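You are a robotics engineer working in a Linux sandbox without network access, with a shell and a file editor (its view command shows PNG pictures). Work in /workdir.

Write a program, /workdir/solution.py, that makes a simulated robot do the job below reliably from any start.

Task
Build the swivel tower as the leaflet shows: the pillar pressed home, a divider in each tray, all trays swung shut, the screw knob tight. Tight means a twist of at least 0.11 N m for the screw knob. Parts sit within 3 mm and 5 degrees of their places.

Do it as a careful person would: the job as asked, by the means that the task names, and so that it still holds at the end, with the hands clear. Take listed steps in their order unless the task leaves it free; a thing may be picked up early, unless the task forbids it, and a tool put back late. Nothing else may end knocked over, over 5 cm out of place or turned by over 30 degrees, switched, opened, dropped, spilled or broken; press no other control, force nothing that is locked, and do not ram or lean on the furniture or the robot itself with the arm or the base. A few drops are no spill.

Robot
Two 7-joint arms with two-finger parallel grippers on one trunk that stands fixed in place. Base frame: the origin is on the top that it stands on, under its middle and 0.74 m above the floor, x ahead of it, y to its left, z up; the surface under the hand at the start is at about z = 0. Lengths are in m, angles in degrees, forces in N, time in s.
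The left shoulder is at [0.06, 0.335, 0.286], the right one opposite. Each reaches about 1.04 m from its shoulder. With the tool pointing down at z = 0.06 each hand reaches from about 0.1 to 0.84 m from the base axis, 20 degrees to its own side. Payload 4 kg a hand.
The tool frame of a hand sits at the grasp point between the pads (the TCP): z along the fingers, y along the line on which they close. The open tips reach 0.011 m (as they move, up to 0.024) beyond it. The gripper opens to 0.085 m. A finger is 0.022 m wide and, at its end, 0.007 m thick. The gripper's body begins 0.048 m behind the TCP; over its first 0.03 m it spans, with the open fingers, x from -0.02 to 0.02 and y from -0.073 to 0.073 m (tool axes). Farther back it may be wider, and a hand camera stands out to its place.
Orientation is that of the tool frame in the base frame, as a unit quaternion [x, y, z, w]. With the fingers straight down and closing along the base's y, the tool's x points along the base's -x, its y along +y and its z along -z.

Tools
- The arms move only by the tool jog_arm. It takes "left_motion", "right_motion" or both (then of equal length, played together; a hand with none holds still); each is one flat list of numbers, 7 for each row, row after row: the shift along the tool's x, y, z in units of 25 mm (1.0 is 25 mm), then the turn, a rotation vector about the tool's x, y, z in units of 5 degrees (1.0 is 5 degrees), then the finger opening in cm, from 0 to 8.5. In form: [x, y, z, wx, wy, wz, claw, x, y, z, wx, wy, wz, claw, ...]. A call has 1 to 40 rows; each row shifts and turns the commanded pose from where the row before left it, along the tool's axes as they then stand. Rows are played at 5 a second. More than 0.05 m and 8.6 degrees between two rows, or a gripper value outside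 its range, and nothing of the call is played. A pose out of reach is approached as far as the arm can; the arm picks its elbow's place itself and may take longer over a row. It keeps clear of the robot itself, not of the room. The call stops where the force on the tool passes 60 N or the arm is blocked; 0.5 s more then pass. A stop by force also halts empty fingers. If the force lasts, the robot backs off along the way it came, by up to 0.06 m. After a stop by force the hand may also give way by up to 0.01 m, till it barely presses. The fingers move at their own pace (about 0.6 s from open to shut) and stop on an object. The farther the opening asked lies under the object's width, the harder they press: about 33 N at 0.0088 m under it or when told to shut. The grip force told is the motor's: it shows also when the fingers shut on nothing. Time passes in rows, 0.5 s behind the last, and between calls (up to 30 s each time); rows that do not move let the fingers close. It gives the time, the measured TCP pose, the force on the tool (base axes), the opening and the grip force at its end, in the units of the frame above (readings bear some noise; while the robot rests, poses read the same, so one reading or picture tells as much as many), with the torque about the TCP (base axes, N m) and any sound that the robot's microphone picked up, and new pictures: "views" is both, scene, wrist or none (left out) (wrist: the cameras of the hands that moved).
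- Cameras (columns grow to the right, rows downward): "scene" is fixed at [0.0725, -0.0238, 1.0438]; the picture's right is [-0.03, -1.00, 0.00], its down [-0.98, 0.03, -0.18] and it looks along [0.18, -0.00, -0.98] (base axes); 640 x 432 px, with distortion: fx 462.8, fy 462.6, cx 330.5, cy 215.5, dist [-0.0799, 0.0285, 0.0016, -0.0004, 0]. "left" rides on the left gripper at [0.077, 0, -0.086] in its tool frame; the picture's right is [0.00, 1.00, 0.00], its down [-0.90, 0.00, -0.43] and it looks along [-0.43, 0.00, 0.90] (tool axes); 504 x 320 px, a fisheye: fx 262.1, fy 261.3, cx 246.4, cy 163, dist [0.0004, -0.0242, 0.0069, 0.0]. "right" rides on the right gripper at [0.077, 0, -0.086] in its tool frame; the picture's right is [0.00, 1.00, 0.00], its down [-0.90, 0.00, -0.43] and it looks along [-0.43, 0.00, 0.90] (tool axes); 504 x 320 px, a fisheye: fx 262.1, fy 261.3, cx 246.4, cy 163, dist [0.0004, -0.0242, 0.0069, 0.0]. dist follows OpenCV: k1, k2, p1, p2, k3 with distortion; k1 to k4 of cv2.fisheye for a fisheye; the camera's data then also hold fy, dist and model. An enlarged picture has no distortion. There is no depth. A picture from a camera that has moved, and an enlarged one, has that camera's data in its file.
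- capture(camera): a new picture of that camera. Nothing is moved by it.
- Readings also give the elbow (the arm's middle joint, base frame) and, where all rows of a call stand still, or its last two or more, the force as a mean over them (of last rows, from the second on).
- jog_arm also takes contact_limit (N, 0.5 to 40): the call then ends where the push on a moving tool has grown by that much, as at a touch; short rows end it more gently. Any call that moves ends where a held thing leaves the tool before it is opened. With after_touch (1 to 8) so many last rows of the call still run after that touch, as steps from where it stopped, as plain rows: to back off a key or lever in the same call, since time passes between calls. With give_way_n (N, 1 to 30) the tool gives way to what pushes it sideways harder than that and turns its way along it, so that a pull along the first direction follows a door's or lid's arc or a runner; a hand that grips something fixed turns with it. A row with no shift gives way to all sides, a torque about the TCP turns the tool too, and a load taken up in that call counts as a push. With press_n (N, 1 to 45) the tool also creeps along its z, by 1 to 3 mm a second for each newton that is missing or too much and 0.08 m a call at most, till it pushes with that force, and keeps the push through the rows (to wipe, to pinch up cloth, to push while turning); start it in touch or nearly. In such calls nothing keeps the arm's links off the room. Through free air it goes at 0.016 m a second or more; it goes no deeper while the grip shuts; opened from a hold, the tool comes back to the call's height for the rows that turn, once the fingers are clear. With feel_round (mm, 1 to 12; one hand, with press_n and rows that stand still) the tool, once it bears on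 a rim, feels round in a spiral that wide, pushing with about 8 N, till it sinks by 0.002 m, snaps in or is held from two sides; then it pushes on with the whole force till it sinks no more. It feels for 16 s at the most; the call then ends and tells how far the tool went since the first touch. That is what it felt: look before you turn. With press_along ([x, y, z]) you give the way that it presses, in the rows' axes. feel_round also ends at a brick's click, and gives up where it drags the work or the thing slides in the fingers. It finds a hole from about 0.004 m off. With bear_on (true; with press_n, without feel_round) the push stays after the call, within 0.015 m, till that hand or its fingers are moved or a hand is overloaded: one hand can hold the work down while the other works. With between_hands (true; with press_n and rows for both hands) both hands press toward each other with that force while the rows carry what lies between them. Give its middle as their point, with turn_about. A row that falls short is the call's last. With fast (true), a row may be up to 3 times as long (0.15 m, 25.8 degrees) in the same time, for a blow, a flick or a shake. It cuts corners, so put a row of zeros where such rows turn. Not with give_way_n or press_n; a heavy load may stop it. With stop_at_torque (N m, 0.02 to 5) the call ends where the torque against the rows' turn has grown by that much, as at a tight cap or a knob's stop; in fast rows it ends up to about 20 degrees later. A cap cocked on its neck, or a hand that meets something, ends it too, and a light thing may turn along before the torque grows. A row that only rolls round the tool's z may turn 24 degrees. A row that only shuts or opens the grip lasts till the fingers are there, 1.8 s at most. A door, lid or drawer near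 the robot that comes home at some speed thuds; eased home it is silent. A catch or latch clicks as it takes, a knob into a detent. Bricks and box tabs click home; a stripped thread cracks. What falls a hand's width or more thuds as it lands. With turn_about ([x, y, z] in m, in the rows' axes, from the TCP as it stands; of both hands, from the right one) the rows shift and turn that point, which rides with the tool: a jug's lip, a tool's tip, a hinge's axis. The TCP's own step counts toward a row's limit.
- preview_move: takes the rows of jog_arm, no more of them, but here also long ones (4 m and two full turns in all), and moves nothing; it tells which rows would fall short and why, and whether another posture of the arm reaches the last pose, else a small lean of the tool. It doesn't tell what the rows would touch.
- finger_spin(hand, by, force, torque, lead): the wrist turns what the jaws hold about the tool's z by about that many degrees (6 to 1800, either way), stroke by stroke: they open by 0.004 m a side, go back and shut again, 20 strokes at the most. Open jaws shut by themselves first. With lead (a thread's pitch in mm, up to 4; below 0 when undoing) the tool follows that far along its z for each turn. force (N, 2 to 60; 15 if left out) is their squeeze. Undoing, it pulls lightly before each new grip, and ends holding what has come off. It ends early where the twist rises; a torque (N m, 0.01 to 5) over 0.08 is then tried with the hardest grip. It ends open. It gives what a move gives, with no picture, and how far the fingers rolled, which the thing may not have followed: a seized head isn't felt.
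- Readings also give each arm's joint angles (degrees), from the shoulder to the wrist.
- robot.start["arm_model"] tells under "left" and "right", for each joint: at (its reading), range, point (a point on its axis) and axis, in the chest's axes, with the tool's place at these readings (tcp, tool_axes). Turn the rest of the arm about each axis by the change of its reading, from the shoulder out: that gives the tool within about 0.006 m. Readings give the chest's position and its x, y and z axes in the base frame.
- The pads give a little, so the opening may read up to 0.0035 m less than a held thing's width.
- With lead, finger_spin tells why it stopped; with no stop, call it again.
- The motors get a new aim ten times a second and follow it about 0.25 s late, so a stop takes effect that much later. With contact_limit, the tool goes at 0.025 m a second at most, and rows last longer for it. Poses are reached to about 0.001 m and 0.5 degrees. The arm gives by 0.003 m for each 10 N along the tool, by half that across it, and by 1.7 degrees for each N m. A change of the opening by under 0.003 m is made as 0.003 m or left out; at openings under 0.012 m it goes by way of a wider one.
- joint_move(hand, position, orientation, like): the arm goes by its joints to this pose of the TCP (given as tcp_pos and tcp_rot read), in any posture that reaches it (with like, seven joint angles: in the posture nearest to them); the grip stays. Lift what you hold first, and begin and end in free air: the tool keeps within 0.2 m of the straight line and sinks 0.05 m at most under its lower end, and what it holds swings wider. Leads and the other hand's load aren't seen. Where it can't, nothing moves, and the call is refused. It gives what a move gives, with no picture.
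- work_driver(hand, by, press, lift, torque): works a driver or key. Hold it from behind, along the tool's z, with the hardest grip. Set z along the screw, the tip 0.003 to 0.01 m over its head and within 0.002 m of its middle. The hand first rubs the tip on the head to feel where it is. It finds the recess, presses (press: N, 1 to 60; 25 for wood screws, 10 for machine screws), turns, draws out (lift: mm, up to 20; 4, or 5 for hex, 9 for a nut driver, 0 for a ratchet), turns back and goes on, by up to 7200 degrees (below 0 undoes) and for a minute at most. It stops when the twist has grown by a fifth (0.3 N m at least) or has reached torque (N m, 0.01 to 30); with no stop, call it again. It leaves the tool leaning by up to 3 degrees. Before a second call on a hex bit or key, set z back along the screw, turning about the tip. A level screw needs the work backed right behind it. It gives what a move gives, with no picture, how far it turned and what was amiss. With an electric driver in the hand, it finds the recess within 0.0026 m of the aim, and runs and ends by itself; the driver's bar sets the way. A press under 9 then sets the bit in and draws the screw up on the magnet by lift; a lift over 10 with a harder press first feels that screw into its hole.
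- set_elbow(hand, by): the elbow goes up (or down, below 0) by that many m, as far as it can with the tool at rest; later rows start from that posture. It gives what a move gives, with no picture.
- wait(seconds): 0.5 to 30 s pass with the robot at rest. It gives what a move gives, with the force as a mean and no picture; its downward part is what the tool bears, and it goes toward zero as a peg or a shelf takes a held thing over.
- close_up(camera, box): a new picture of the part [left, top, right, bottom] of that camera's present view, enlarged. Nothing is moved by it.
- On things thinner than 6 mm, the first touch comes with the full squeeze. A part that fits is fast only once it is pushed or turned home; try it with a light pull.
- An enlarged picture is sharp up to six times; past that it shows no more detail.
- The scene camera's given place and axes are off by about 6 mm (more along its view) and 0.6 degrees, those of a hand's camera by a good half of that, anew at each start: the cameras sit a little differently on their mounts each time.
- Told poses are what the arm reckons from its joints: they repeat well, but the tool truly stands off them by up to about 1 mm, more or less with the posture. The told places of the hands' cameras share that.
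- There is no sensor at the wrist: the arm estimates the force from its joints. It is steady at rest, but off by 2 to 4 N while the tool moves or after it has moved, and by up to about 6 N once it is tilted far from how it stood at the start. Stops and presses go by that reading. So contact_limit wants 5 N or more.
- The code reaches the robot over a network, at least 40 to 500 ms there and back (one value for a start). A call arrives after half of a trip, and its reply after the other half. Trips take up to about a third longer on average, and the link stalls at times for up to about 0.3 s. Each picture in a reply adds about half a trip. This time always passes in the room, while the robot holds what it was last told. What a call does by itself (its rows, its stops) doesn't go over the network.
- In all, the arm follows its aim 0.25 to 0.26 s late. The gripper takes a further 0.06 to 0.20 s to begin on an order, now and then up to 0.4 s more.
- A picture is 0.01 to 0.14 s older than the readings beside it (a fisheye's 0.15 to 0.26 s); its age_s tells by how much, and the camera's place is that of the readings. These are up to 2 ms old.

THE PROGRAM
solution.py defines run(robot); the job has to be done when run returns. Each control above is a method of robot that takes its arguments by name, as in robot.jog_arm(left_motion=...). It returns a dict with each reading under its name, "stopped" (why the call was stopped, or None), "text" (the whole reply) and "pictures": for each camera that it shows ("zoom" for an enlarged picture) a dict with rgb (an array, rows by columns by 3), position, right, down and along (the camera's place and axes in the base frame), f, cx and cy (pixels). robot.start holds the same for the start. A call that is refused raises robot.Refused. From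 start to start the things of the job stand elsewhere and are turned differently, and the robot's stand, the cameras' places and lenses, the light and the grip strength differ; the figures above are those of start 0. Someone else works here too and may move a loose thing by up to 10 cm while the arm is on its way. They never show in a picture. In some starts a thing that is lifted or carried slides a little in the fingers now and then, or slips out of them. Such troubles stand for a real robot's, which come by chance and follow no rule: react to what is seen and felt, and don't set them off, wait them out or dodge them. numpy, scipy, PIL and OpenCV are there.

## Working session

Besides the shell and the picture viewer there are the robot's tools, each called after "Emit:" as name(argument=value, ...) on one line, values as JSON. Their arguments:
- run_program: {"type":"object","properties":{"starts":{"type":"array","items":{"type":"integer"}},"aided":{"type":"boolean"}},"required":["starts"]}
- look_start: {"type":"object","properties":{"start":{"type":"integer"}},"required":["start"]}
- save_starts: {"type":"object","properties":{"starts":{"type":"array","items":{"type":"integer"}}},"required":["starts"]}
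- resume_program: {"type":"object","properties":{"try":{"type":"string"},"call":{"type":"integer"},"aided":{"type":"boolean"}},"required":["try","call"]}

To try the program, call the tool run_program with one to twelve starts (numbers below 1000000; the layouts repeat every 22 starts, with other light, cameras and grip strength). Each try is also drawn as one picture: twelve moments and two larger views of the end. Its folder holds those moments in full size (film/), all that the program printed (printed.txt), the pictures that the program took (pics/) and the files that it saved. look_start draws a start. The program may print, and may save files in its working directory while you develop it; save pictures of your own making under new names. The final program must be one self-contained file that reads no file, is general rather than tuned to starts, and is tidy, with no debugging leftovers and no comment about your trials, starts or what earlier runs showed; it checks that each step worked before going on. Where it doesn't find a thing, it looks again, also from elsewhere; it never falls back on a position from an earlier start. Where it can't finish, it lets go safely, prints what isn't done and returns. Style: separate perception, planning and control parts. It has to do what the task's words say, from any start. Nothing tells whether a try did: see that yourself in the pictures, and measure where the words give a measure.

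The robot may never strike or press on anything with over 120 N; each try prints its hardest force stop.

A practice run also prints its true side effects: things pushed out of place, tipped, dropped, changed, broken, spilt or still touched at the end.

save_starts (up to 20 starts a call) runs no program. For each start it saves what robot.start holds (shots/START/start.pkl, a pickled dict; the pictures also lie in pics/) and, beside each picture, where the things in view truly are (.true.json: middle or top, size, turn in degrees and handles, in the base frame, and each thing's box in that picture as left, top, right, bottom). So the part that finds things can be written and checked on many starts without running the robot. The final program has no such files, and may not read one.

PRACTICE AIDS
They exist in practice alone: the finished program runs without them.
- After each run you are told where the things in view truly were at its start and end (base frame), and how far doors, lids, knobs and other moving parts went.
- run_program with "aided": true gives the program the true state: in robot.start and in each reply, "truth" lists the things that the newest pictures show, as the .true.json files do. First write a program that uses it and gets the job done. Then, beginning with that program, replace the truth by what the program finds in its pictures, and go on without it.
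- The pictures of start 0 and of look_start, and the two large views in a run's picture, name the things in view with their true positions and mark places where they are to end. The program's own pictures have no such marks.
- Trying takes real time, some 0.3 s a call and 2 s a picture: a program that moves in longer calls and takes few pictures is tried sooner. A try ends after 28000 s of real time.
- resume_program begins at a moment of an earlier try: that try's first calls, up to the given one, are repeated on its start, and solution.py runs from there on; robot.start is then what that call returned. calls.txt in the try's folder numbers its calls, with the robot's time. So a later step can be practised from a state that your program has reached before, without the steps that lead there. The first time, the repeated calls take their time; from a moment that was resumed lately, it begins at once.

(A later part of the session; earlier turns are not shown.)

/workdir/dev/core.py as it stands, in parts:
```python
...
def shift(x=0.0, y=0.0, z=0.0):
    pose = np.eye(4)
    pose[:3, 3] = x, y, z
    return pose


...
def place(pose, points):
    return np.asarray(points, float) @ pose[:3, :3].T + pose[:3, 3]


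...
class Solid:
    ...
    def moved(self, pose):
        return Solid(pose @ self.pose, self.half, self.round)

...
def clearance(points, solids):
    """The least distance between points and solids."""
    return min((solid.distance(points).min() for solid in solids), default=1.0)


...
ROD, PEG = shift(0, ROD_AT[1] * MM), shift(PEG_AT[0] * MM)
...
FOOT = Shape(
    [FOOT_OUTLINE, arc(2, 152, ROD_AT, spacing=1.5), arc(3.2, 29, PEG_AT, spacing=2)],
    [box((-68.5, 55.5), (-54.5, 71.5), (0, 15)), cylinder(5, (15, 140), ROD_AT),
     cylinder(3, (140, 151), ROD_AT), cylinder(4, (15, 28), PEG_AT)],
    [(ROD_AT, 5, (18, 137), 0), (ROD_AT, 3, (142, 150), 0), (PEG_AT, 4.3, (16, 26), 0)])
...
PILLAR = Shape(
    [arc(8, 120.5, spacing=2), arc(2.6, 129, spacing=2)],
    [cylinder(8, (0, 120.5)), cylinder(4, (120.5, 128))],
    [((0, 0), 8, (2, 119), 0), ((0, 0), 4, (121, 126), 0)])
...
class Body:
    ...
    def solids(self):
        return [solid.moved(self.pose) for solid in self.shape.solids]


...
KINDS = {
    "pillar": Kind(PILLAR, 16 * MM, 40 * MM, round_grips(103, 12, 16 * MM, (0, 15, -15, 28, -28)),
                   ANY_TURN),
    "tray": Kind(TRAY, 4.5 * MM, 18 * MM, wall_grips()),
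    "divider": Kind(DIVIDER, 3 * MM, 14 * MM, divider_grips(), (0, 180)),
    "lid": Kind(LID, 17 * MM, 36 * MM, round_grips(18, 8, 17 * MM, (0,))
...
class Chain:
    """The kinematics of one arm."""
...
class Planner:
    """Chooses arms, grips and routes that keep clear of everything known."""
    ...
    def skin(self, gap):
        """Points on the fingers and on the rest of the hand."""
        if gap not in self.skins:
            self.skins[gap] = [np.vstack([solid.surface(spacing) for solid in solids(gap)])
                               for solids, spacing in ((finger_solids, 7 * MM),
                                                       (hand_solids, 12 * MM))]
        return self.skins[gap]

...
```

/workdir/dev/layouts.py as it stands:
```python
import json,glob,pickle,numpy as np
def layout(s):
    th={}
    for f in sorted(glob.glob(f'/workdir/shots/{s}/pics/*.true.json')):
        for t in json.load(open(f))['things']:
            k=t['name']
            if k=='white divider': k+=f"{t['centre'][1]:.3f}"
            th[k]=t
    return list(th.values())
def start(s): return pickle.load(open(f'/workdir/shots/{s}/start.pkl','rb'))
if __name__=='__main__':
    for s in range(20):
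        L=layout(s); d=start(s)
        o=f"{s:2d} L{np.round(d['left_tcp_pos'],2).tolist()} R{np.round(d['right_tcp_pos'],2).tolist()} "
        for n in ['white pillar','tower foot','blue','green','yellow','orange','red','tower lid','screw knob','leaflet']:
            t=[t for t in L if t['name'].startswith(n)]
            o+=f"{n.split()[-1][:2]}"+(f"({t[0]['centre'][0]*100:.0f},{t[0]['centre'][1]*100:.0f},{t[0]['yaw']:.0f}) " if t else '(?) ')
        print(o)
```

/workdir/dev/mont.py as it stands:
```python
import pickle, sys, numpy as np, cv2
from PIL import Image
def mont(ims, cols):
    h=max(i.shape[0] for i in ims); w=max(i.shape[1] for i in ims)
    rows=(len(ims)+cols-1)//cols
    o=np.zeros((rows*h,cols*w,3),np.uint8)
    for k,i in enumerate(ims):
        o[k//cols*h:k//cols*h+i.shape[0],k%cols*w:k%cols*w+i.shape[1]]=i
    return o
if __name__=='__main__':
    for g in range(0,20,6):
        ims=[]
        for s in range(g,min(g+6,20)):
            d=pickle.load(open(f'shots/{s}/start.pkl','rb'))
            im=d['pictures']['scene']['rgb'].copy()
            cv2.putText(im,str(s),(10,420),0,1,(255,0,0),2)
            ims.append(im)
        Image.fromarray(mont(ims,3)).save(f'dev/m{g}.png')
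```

```bash
cd /workdir/dev; cat > t9.py <<'E'
from util import *
from layouts import start
d=start(0); ch={h:Chain(d['arm_model'][h],shift(*d['chest position'])) for h in ('left','right')}; pl=Planner(ch)
f,h=pl.skin(0.014); print(len(f),len(h))
rod=FOOT.solids[1:3]; pil=[s.moved(PEG@shift(z=0.015)) for s in PILLAR.solids]
for g,c in KINDS['divider'].grips:
    o=f"x={g[0,3]*1000:5.1f} lean={np.degrees(np.arcsin(-g[0,2])):5.1f} cam={g[0,0]:.0f} "
    for k in range(5):
        P=shift(z=0.018+0.024*k)@g; o+=f"({clearance(place(P,h),rod)*1000:.0f},{clearance(place(P,h),pil)*1000:.0f}) "
    pf=place(g,f); low=pf[pf[:,2]<0.022]
    print(o,f'low {pf[:,2].min()*1000:.1f} rmax {np.hypot(*low[:,:2].T).max()*1000:.1f}')
f,h=pl.skin(0.018)
for i,(g,c) in enumerate(KINDS['tray'].grips):
    if i%7 not in (0,3,4): continue
    o=f"az={np.degrees(np.arctan2(*place(g,[0,0,0.017])[1::-1])):4.0f} f={i//7%2} l={i%7} "
    for k in (0,1,2):
        P=shift(z=0.015+0.024*k)@g; o+=f"({clearance(place(P,h),rod)*1000:.0f},{clearance(place(P,h),pil)*1000:.0f}) "
    if i%7==0: print()
    print(o,end='| ')
E
python3 t9.py
```

```text
220 1368
x=  0.0 lean= -0.0 cam=-1 (-0,10) (0,16) (1,23) (10,25) (25,38)  low 11.9 rmax 22.4
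x=  0.0 lean=  0.0 cam=1 (-0,2) (0,16) (1,23) (10,25) (25,38)  low 11.9 rmax 22.4
x=  0.0 lean= -0.0 cam=-1 (-0,10) (0,16) (1,23) (10,25) (25,38)  low 11.9 rmax 22.4
x=  0.0 lean=  0.0 cam=1 (-0,2) (0,16) (1,23) (10,25) (25,38)  low 11.9 rmax 22.4
x= 18.5 lean=  6.0 cam=-1 (5,11) (5,35) (5,43) (12,45) (26,55)  low 10.8 rmax 33.8
x= 18.5 lean=  6.0 cam=1 (5,17) (5,32) (5,43) (12,45) (26,55)  low 10.8 rmax 33.8
x=-18.5 lean= -6.0 cam=-1 (5,-0) (5,2) (5,4) (12,9) (26,26)  low 10.8 rmax 33.8
x=-18.5 lean= -6.0 cam=1 (5,-0) (5,2) (5,4) (12,9) (26,26)  low 10.8 rmax 33.8
x= 18.0 lean= 12.0 cam=-1 (5,19) (7,42) (9,45) (14,47) (27,58)  low 9.7 rmax 31.9
x= 18.0 lean= 12.0 cam=1 (5,27) (7,41) (9,45) (14,47) (27,58)  low 9.7 rmax 31.9
x=-18.0 lean=-12.0 cam=-1 (5,-2) (7,-0) (9,2) (14,7) (27,23)  low 9.7 rmax 31.9
x=-18.0 lean=-12.0 cam=1 (5,-2) (7,-0) (9,2) (14,7) (27,23)  low 9.7 rmax 31.9
x= 17.0 lean= 17.0 cam=-1 (8,26) (10,46) (11,46) (15,49) (27,59)  low 8.8 rmax 31.2
x= 17.0 lean= 17.0 cam=1 (8,35) (10,46) (11,46) (15,49) (27,59)  low 8.8 rmax 31.2
x=-17.0 lean=-17.0 cam=-1 (8,-1) (10,0) (11,1) (15,5) (27,21)  low 8.8 rmax 31.2
x=-17.0 lean=-17.0 cam=1 (8,-1) (10,0) (11,1) (15,5) (27,21)  low 8.8 rmax 31.2
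x= 15.8 lean= 24.0 cam=-1 (14,35) (14,48) (14,48) (17,51) (27,61)  low 7.8 rmax 29.0
x= 15.8 lean= 24.0 cam=1 (14,45) (14,48) (14,48) (17,51) (27,61)  low 7.8 rmax 29.0
x=-15.8 lean=-24.0 cam=-1 (14,-2) (14,-0) (14,0) (17,4) (27,17)  low 7.8 rmax 29.0
x=-15.8 lean=-24.0 cam=1 (14,-2) (14,-0) (14,0) (17,4) (27,17)  low 7.8 rmax 29.0
x= 12.2 lean= 30.0 cam=-1 (14,43) (14,47) (14,47) (16,50) (27,60)  low 6.9 rmax 25.5
x= 12.2 lean= 30.0 cam=1 (14,47) (14,47) (14,47) (16,50) (27,60)  low 6.9 rmax 25.5
x=-12.2 lean=-30.0 cam=-1 (14,-2) (14,-2) (14,0) (16,5) (27,15)  low 6.9 rmax 25.5
x=-12.2 lean=-30.0 cam=1 (14,-2) (14,-2) (14,0) (16,5) (27,15)  low 6.9 rmax 25.5

az= -62 f=0 l=0 (15,17) (15,18) (19,25) | az= -62 f=0 l=3 (42,-7) (42,-7) (43,-1) | az= -62 f=0 l=4 (12,46) (12,46) (14,46) | 
az= -62 f=1 l=0 (15,17) (15,18) (19,25) | az= -62 f=1 l=3 (12,46) (12,46) (14,46) | az= -62 f=1 l=4 (42,-7) (42,-7) (43,-1) | 
az= -45 f=0 l=0 (19,14) (19,14) (23,22) | az= -45 f=0 l=3 (49,-2) (49,-2) (49,7) | az= -45 f=0 l=4 (2,44) (2,44) (4,44) | 
az= -45 f=1 l=0 (19,14) (19,14) (23,22) | az= -45 f=1 l=3 (2,44) (2,44) (4,44) | az= -45 f=1 l=4 (49,-2) (49,-2) (49,7) | 
az= -30 f=0 l=0 (23,9) (23,9) (28,20) | az= -30 f=0 l=3 (51,6) (51,6) (51,15) | az= -30 f=0 l=4 (-2,38) (-2,38) (-0,39) | 
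az= -30 f=1 l=0 (23,9) (23,9) (28,20) | az= -30 f=1 l=3 (-2,38) (-2,38) (-0,39) | az= -30 f=1 l=4 (51,6) (51,6) (51,15) | 
az=  32 f=0 l=0 (5,10) (10,10) (19,21) | az=  32 f=0 l=3 (18,39) (36,39) (36,40) | az=  32 f=0 l=4 (-2,5) (-2,5) (-2,15) | 
az=  32 f=1 l=0 (2,10) (10,10) (19,21) | az=  32 f=1 l=3 (-2,5) (-2,5) (-2,15) | az=  32 f=1 l=4 (31,39) (36,39) (36,40) | 
az=  50 f=0 l=0 (2,17) (2,17) (12,22) | az=  50 f=0 l=3 (15,45) (27,45) (27,45) | az=  50 f=0 l=4 (2,-6) (2,-6) (4,4) | 
az=  50 f=1 l=0 (1,17) (2,17) (12,22) | az=  50 f=1 l=3 (2,-6) (2,-6) (4,4) | az=  50 f=1 l=4 (21,45) (27,45) (27,45) | 
az= 130 f=0 l=0 (1,0) (2,4) (12,11) | az= 130 f=0 l=3 (2,23) (2,27) (4,27) | az= 130 f=0 l=4 (21,-7) (27,-7) (27,-5) | 
az= 130 f=1 l=0 (2,-0) (2,4) (12,11) | az= 130 f=1 l=3 (15,-7) (27,-7) (27,-5) | az= 130 f=1 l=4 (2,25) (2,27) (4,27) | 
az= 148 f=0 l=0 (2,-3) (10,1) (19,2) | az= 148 f=0 l=3 (-2,17) (-2,17) (-2,17) | az= 148 f=0 l=4 (31,-4) (36,-1) (36,-1) | 
az= 148 f=1 l=0 (5,-3) (10,1) (19,2) | az= 148 f=1 l=3 (18,-4) (36,-1) (36,-1) | az= 148 f=1 l=4 (-2,15) (-2,17) (-2,17) | 
az=-150 f=0 l=0 (23,-2) (23,-1) (28,1) | az=-150 f=0 l=3 (-2,-4) (-2,-2) (-0,-1) | az=-150 f=0 l=4 (51,13) (51,15) (51,15) | 
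az=-150 f=1 l=0 (23,-2) (23,-1) (28,1) | az=-150 f=1 l=3 (51,15) (51,15) (51,15) | az=-150 f=1 l=4 (-2,-4) (-2,-2) (-0,-1) | 
az=-135 f=0 l=0 (19,-3) (19,1) (23,9) | az=-135 f=0 l=3 (2,-4) (2,-4) (4,-3) | az=-135 f=0 l=4 (49,22) (49,25) (49,25) | 
az=-135 f=1 l=0 (19,-3) (19,1) (23,9) | az=-135 f=1 l=3 (49,21) (49,25) (49,25) | az=-135 f=1 l=4 (2,-4) (2,-4) (4,-3) | 
az=-118 f=0 l=0 (15,0) (15,8) (19,17) | az=-118 f=0 l=3 (12,-4) (12,-4) (14,-3) | az=-118 f=0 l=4 (42,30) (42,33) (43,33) | 
az=-118 f=1 l=0 (15,6) (15,8) (19,17) | az=-118 f=1 l=3 (42,25) (42,33) (43,33) | az=-118 f=1 l=4 (12,-4) (12,-4) (14,-3) | 
```

```bash
cd /workdir; df -h . | tail -1; grep -h "stopped in row" runs/007_start0/printed.txt | head -2 | cut -c150-600; cat runs/008_start1/calls.txt; ls runs/008_start1/pics; python3 - <<'E'
import pickle
log=pickle.load(open('/workdir/runs/008_start1/log.pkl','rb'))
print(log[1]['text'][:1500]); print(log[2]['text'][:600]); print({k:v for k,v in log[2]['pictures']['zoom'].items() if k!='rgb'})
E
```

```text
/dev/vda        252G  1.7G   80G   3% /
n the tool changed by as much as was asked; the commanded pose now lies on the row's line, as far along as the tool got
ce on the tool changed by as much as was asked; the commanded pose now lies on the row's line, as far along as the tool got
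1 1.7 s jog_arm
2 1.9 s close_up
3 4.9 s jog_arm
4 7.8 s jog_arm
000_left.json
000_left.png
000_right.json
000_right.png
000_scene.json
000_scene.png
001_left.json
001_left.png
001_right.json
001_right.png
001_scene.json
001_scene.png
002_zoom.json
002_zoom.png
003_left.json
003_left.png
003_right.json
003_right.png
004_left.json
004_left.png
004_right.json
004_right.png
clock: 1.7
left_tcp_pos: [0.3093, 0.0873, 0.3701]
left_tcp_rot: [0.001, 1.0, 0.0, 0.001]
left_wrist_force: [0.3, -0.2, 0.1]
left_ft_torque: [0.31, 0.28, 0.26]
left_finger_gap: 0.0851
left_grasp_force: 0.0
left_joint angles: [21.2, 5.9, -25.7, 89.3, 2.7, 85.3, 133.0]
left_elbow: [0.1001, 0.3209, 0.7048]
right_tcp_pos: [0.3096, -0.2613, 0.3699]
right_tcp_rot: [0.002, 1.0, 0.0, 0.002]
right_wrist_force: [0.1, 1.8, -1.4]
right_ft_torque: [-0.14, -0.01, 0.01]
right_finger_gap: 0.0851
right_grasp_force: 0.2
right_joint angles: [-76.3, 21.5, -116.9, 100.5, 19.2, 89.5, 137.4]
right_elbow: [0.081, -0.4779, 0.6789]
left joints allow a turn about the tool's z of: [40.0, -310.0]
right joints allow a turn about the tool's z of: [340.0, -80.0]
chest position: [-0.0001, 0.0001, 0.2858]
chest axes: [[1.0, 0.0, 0.0], [0.0, 1.0, 0.0], [0.0, 0.0, 1.0]]
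0.82 times; it has an f, cx and cy of its own
{'position': array([0.2328, 0.087 , 0.4554]), 'right': array([1.e-03, 1.e+00, 1.e-04]), 'down': array([ 9.017e-01, -9.000e-04,  4.323e-01]), 'along': array([ 4.323e-01, -5.000e-04, -9.017e-01]), 'f': 213.8, 'cx': 45.2, 'cy': 458.4, 'age_s': 0.205}
```

```bash
cd /workdir && ls . src dev runs && cat build.sh && cat src/00_head.py src/10_geometry.py src/20_shapes.py
```

```text
.:
build.sh
dev
pics
runs
shots
solution.py
src
start0

dev:
cal003.pkl
core.py
kin.py
layouts.py
lib0.py
lib1.py
m0.png
m12.png
m18.png
m6.png
mont.py
rect.py
show.py
t1.py
t2.py
t3.py
t4.py
t5.py
t6.py
t7.py
t8.py
t9.py
util.py
v.png
v1.png

runs:
002_start0
003_start0
004_start0
005_start0
006_start0
007_start0
008_start1
008_start10
008_start2
008_start3
008_start4
008_start5
008_start6
008_start7
008_start8
008_start9

src:
00_head.py
10_geometry.py
20_shapes.py
30_perception.py
40_planning.py
#!/bin/bash
# build.sh [dev-file ...]: concatenates src/*.py (+ dev extras) into solution.py
cd /workdir; cat src/*.py "$@" > solution.py; cat src/*.py > dev/core.py
"""Builds the swivel tower: pillar, five trays with a divider each, lid and screw knob.

The file has five parts: geometry, the shapes of the parts and of the hand, perception
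(outlines fitted to pictures), planning (grips and arm routes), control (the robot's calls),
and then the job that ties them together.  Lengths are in metres and angles in degrees.
"""
import colorsys
import itertools
from dataclasses import dataclass, field

import cv2
import numpy as np
from scipy.spatial.distance import cdist
from scipy.spatial.transform import Rotation

MM = 0.001


class Trouble(Exception):
    """A step did not work; the message says how."""


# ======================================================================================
# Geometry
# ======================================================================================

inv = np.linalg.inv
norm = np.linalg.norm


def shift(x=0.0, y=0.0, z=0.0):
    pose = np.eye(4)
    pose[:3, 3] = x, y, z
    return pose


def turn(vector):
    """The pose of a rotation vector given in radians."""
    pose = np.eye(4)
    pose[:3, :3] = cv2.Rodrigues(np.array(vector, float))[0]
    return pose


def turn_x(angle):
    return turn([np.radians(angle), 0, 0])


def turn_y(angle):
    return turn([0, np.radians(angle), 0])


def turn_z(angle):
    return turn([0, 0, np.radians(angle)])


def rotation_vector(pose):
    return Rotation.from_matrix(pose[:3, :3]).as_rotvec()


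def nudge(step):
    """The pose of a small step: three shifts and a rotation vector."""
    return shift(*step[:3]) @ turn(step[3:])


def step_between(start, end):
    change = inv(start) @ end
    return np.r_[change[:3, 3], rotation_vector(change)]


def place(pose, points):
    return np.asarray(points, float) @ pose[:3, :3].T + pose[:3, 3]


def yaw_of(pose):
    return np.degrees(np.arctan2(pose[1, 0], pose[0, 0]))


def tilt_of(pose):
    return np.degrees(np.arccos(np.clip(pose[2, 2], -1, 1)))


def wrap(angle):
    return (angle + 180) % 360 - 180


def apart(a, b):
    """The level distance between two poses."""
    return norm(a[:2, 3] - b[:2, 3])


def unit(vectors):
    return vectors / (norm(vectors, axis=-1, keepdims=True) + 1e-12)


DOWN = turn_y(180)


@dataclass
class Solid:
    """A box, or a cylinder along its own z, round the origin of `pose`."""
    pose: np.ndarray
    half: np.ndarray
    round: bool = False

    def moved(self, pose):
        return Solid(pose @ self.pose, self.half, self.round)

    def local(self, points):
        return (points - self.pose[:3, 3]) @ self.pose[:3, :3]

    def distance(self, points):
        """Signed distances of points from the surface."""
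        p = self.local(points)
        if self.round:
            out = np.stack([np.hypot(p[..., 0], p[..., 1]), abs(p[..., 2])], -1) - self.half[1:]
        else:
            out = abs(p) - self.half
        return norm(np.maximum(out, 0), axis=-1) + np.minimum(out.max(-1), 0)

    def hides(self, eye, points, depth=1.5 * MM):
        """Whether the sight line to each point runs through more than `depth` of the solid."""
        start = self.local(eye)
        ray = self.local(points) - start + 1e-12
        low, high = (-self.half - start) / ray, (self.half - start) / ray
        enter, leave = np.minimum(low, high).max(-1), np.maximum(low, high).min(-1)
        if self.round:
            a, b = (ray[..., :2] ** 2).sum(-1), ray[..., :2] @ start[:2]
            root = np.sqrt(np.maximum(b * b - a * (start[:2] @ start[:2] - self.half[0] ** 2), 0))
            enter, leave = np.maximum(enter, (-b - root) / a), np.minimum(leave, (-b + root) / a)
        return (np.minimum(leave, 1) - np.maximum(enter, 0)) * norm(ray, axis=-1) > depth

    def surface(self, spacing):
        """Points spread over the surface."""
        ticks = [np.linspace(-1, 1, int(np.ceil(2 * h / spacing)) + 1) for h in self.half]
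        grid = np.stack(np.meshgrid(*ticks), -1).reshape(-1, 3)
        grid = grid[abs(grid).max(1) == 1]
        if self.round:
            grid[:, :2] = unit(grid[:, :2]) * abs(grid[:, :2]).max(1, keepdims=True)
        return place(self.pose, grid * self.half)


def box(x, y, z):
    """A box from its three spans in millimetres."""
    spans = np.array([x, y, z], float) * MM
    return Solid(shift(*spans.mean(1)), abs(spans[:, 1] - spans[:, 0]) / 2)


def cylinder(radius, z, at=(0, 0)):
    """An upright cylinder, in millimetres."""
    half = np.array([radius, radius, abs(z[1] - z[0]) / 2]) * MM
    return Solid(shift(at[0] * MM, at[1] * MM, np.mean(z) * MM), half, True)


def bar(start, end, width, thickness):
    """A box between two (y, z) points that is `width` wide along x, in millimetres."""
    start, end = np.array(start, float), np.array(end, float)
    angle = np.degrees(np.arctan2(*(end - start)[::-1]))
    half = np.array([width, norm(end - start), thickness]) / 2 * MM
    return Solid(shift(0, *(start + end) / 2 * MM) @ turn_x(angle), half)


def clearance(points, solids):
    """The least distance between points and solids."""
    return min((solid.distance(points).min() for solid in solids), default=1.0)


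# ======================================================================================
# Shapes of the parts and of the hand (in millimetres)
#
# Foot, trays, dividers and lid share one frame: the origin is under the middle of a tray,
# y points to the rod and -x to the pillar.
# ======================================================================================

ROD_AT, PEG_AT = (0, 52), (-49.5, 0)
ROD, PEG = shift(0, ROD_AT[1] * MM), shift(PEG_AT[0] * MM)
FOOT_TOP, TRAY_HEIGHT, TRAY_FLOOR = 15 * MM, 24 * MM, 3 * MM
ROD_SHOULDER, STUD_TOP, PEG_TOP = 140 * MM, 152 * MM, 29 * MM
PILLAR_LENGTH, STAND_TOP = 129 * MM, 4 * MM
DIVIDER_HEIGHT, SLOT_FLOOR, SLOT_PITCH = 20 * MM, 8 * MM, 26 * MM
TRAY_ORDER = ("blue", "green", "yellow", "orange", "red")
TRAY_HUES = {"red": 1, "orange": 23, "yellow": 47, "green": 135, "blue": 220}


def arc(radius, z, at=(0, 0), span=(0, 360), white=0, spacing=4):
    """Edge samples (point, direction, white) along a level circle.

    `white` is 1 where the inner side is the whiter one, -1 for the outer side, 0 if unknown.
    """
    length = np.radians(span[1] - span[0])
    count = max(int(np.ceil(length * radius / spacing)), int(np.ceil(length * 2.5)))
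    angle = np.radians(span[0]) + (np.arange(count) + 0.5) * length / count
    c, s, one = np.cos(angle), np.sin(angle), np.ones(count)
    points = np.stack([at[0] + radius * c, at[1] + radius * s, z * one], 1) * MM
    return np.c_[points, -s, c, 0 * one, white * one]


def line(start, end, white=0, spacing=4):
    """Edge samples along a line; `white` is 1 where its left side is the whiter one."""
    start, end = np.array(start, float), np.array(end, float)
    count = int(np.ceil(norm(end - start) / spacing))
    points = start + ((np.arange(count) + 0.5) / count)[:, None] * (end - start)
    return np.c_[points * MM, np.tile(np.r_[unit(end - start), white], (count, 1))]


def rectangle(width, length, z, at=(0, 0), corner=0, white=0):
    """Edge samples round a level rectangle with rounded corners."""
    x, y = width / 2 - corner, length / 2 - corner
    centres = np.array([(x, y), (-x, y), (-x, -y), (x, -y)]) + at
    edges = []
    for k, out in enumerate(np.array([(0, 1), (-1, 0), (0, -1), (1, 0)]) * corner):
        edges.append(line([*centres[k] + out, z], [*centres[(k + 1) % 4] + out, z], white))
        if corner:
            edges.append(arc(corner, z, centres[k], (90 * k, 90 * k + 90), white))
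    return np.vstack(edges)


@dataclass
class Shape:
    """What a part looks like and the room that it takes."""
    edges: list                                  # sharp edges, as arrays of samples
    solids: list
    posts: list = field(default_factory=list)    # cylinders: (at, radius, z span, white)

    def samples(self, eye):
        """All edge samples as seen from `eye`, a point in the shape's frame."""
        samples = list(self.edges)
        for at, radius, (low, high), white in self.posts:
            toward = eye[:2] / MM - at
            lean = np.arccos(min(radius / norm(toward), 1))
            for side, span in ((1, (low, high)), (-1, (high, low))):
                angle = np.arctan2(toward[1], toward[0]) + side * lean
                x, y = np.array(at) + radius * np.array([np.cos(angle), np.sin(angle)])
                samples.append(line([x, y, span[0]], [x, y, span[1]], white))
        return np.vstack(samples)


FOOT_MIDDLE = (-6.5, 8.5)
FOOT_OUTLINE = rectangle(124, 126, 15, FOOT_MIDDLE, corner=14.5)
FOOT = Shape(
    [FOOT_OUTLINE, arc(2, 152, ROD_AT, spacing=1.5), arc(3.2, 29, PEG_AT, spacing=2)],
    [box((-68.5, 55.5), (-54.5, 71.5), (0, 15)), cylinder(5, (15, 140), ROD_AT),
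     cylinder(3, (140, 151), ROD_AT), cylinder(4, (15, 28), PEG_AT)],
    [(ROD_AT, 5, (18, 137), 0), (ROD_AT, 3, (142, 150), 0), (PEG_AT, 4.3, (16, 26), 0)])

TRAY_RIM = np.vstack([arc(41, 24, span=(105, 435), white=1), arc(37.8, 24, white=-1)])
TRAY_SLEEVE = np.vstack([arc(9.55, 24, ROD_AT, (-50, 230), white=1, spacing=2),
                         arc(5.4, 24, ROD_AT, white=-1, spacing=2)])
RIM = Shape([TRAY_RIM], [])
TRAY = Shape(
    [TRAY_RIM, TRAY_SLEEVE],
    [cylinder(41, (0, 24)), cylinder(9.5, (0, 24), ROD_AT), box((-5, 5), (-49, -41), (7, 17))])

DIVIDER = Shape([rectangle(74, 3.2, 20)], [box((-37, 37), (-1.5, 1.5), (0, 20))])

RACK_OUTLINE = rectangle(90, 128, 14)
RACK = Shape([RACK_OUTLINE], [box((-45, 45), (-64, 64), (0, 14))])

STAND_OUTLINE = rectangle(40, 40, 4)
STAND = Shape([STAND_OUTLINE, arc(8, 124.5, spacing=2)],
              [box((-20, 20), (-20, 20), (0, 4)), cylinder(8, (4, 124.5))],
              [((0, 0), 8, (6, 123), 0)])

PILLAR = Shape(
    [arc(8, 120.5, spacing=2), arc(2.6, 129, spacing=2)],
    [cylinder(8, (0, 120.5)), cylinder(4, (120.5, 128))],
    [((0, 0), 8, (2, 119), 0), ((0, 0), 4, (121, 126), 0)])

LID_DISC = np.vstack([arc(42, 7, span=(112, 157)), arc(42, 7, span=(203, 428))])
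LID = Shape(
    [LID_DISC, arc(12.5, 7, ROD_AT, (-5, 185), spacing=2), arc(5.4, 7, ROD_AT, spacing=2),
     arc(11, 7, PEG_AT, (85, 275), spacing=2), arc(4.6, 7, PEG_AT, spacing=2), arc(8.6, 24)],
    [cylinder(42, (0, 7)), cylinder(12.5, (3, 7), ROD_AT), cylinder(11, (3, 7), PEG_AT),
     cylinder(8.5, (7, 24))])

KNOB_CAP = arc(14, 16, spacing=2)
KNOB = Shape([KNOB_CAP], [cylinder(14, (9, 16)), cylinder(9, (0, 21))])


def finger_reach(gap):
    """How far the finger tips stand beyond the TCP at an opening."""
    return (np.sqrt(57.15 ** 2 - (gap / MM / 2 - 5.5) ** 2) - 33.2) * MM


def finger_solids(gap):
    """The parts of both fingers that go down round a thing, in the tool frame."""
    inner, tip = gap / MM / 2, finger_reach(gap) / MM
    return [box((-11, 11), (side * inner, side * (inner + thickness)), span)
            for side in (1, -1)
            for thickness, span in ((6.5, (tip - 7, tip)), (12.5, (tip - 44, tip - 7)))]


def hand_solids(gap):
    """The gripper behind its fingers, with the camera and the wrist, in the tool frame."""
    inner, tip = gap / MM / 2, finger_reach(gap) / MM
    knuckle = 57 + 10 * gap / 0.085
    solids = [box((-30, 30), (-42, 42), (-105, -68)), cylinder(40, (-290, -105)),
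              box((-57, -31), (-17, 17), (-125, -87)), box((62, 100), (-14, 14), (-120, -93)),
              box((30, 82), (-48, 48), (-176, -140))]
    for side in (1, -1):
        joint = (side * (inner + 8), tip - 44)
        solids += [bar(joint, (side * 13, -78), 39, 12),
                   bar((side * (inner + 14), tip - 40), (side * knuckle, -62), 27, 14),
                   bar((side * (knuckle + 4), -58), (side * 32, -92), 27, 16)]
    return solids
```

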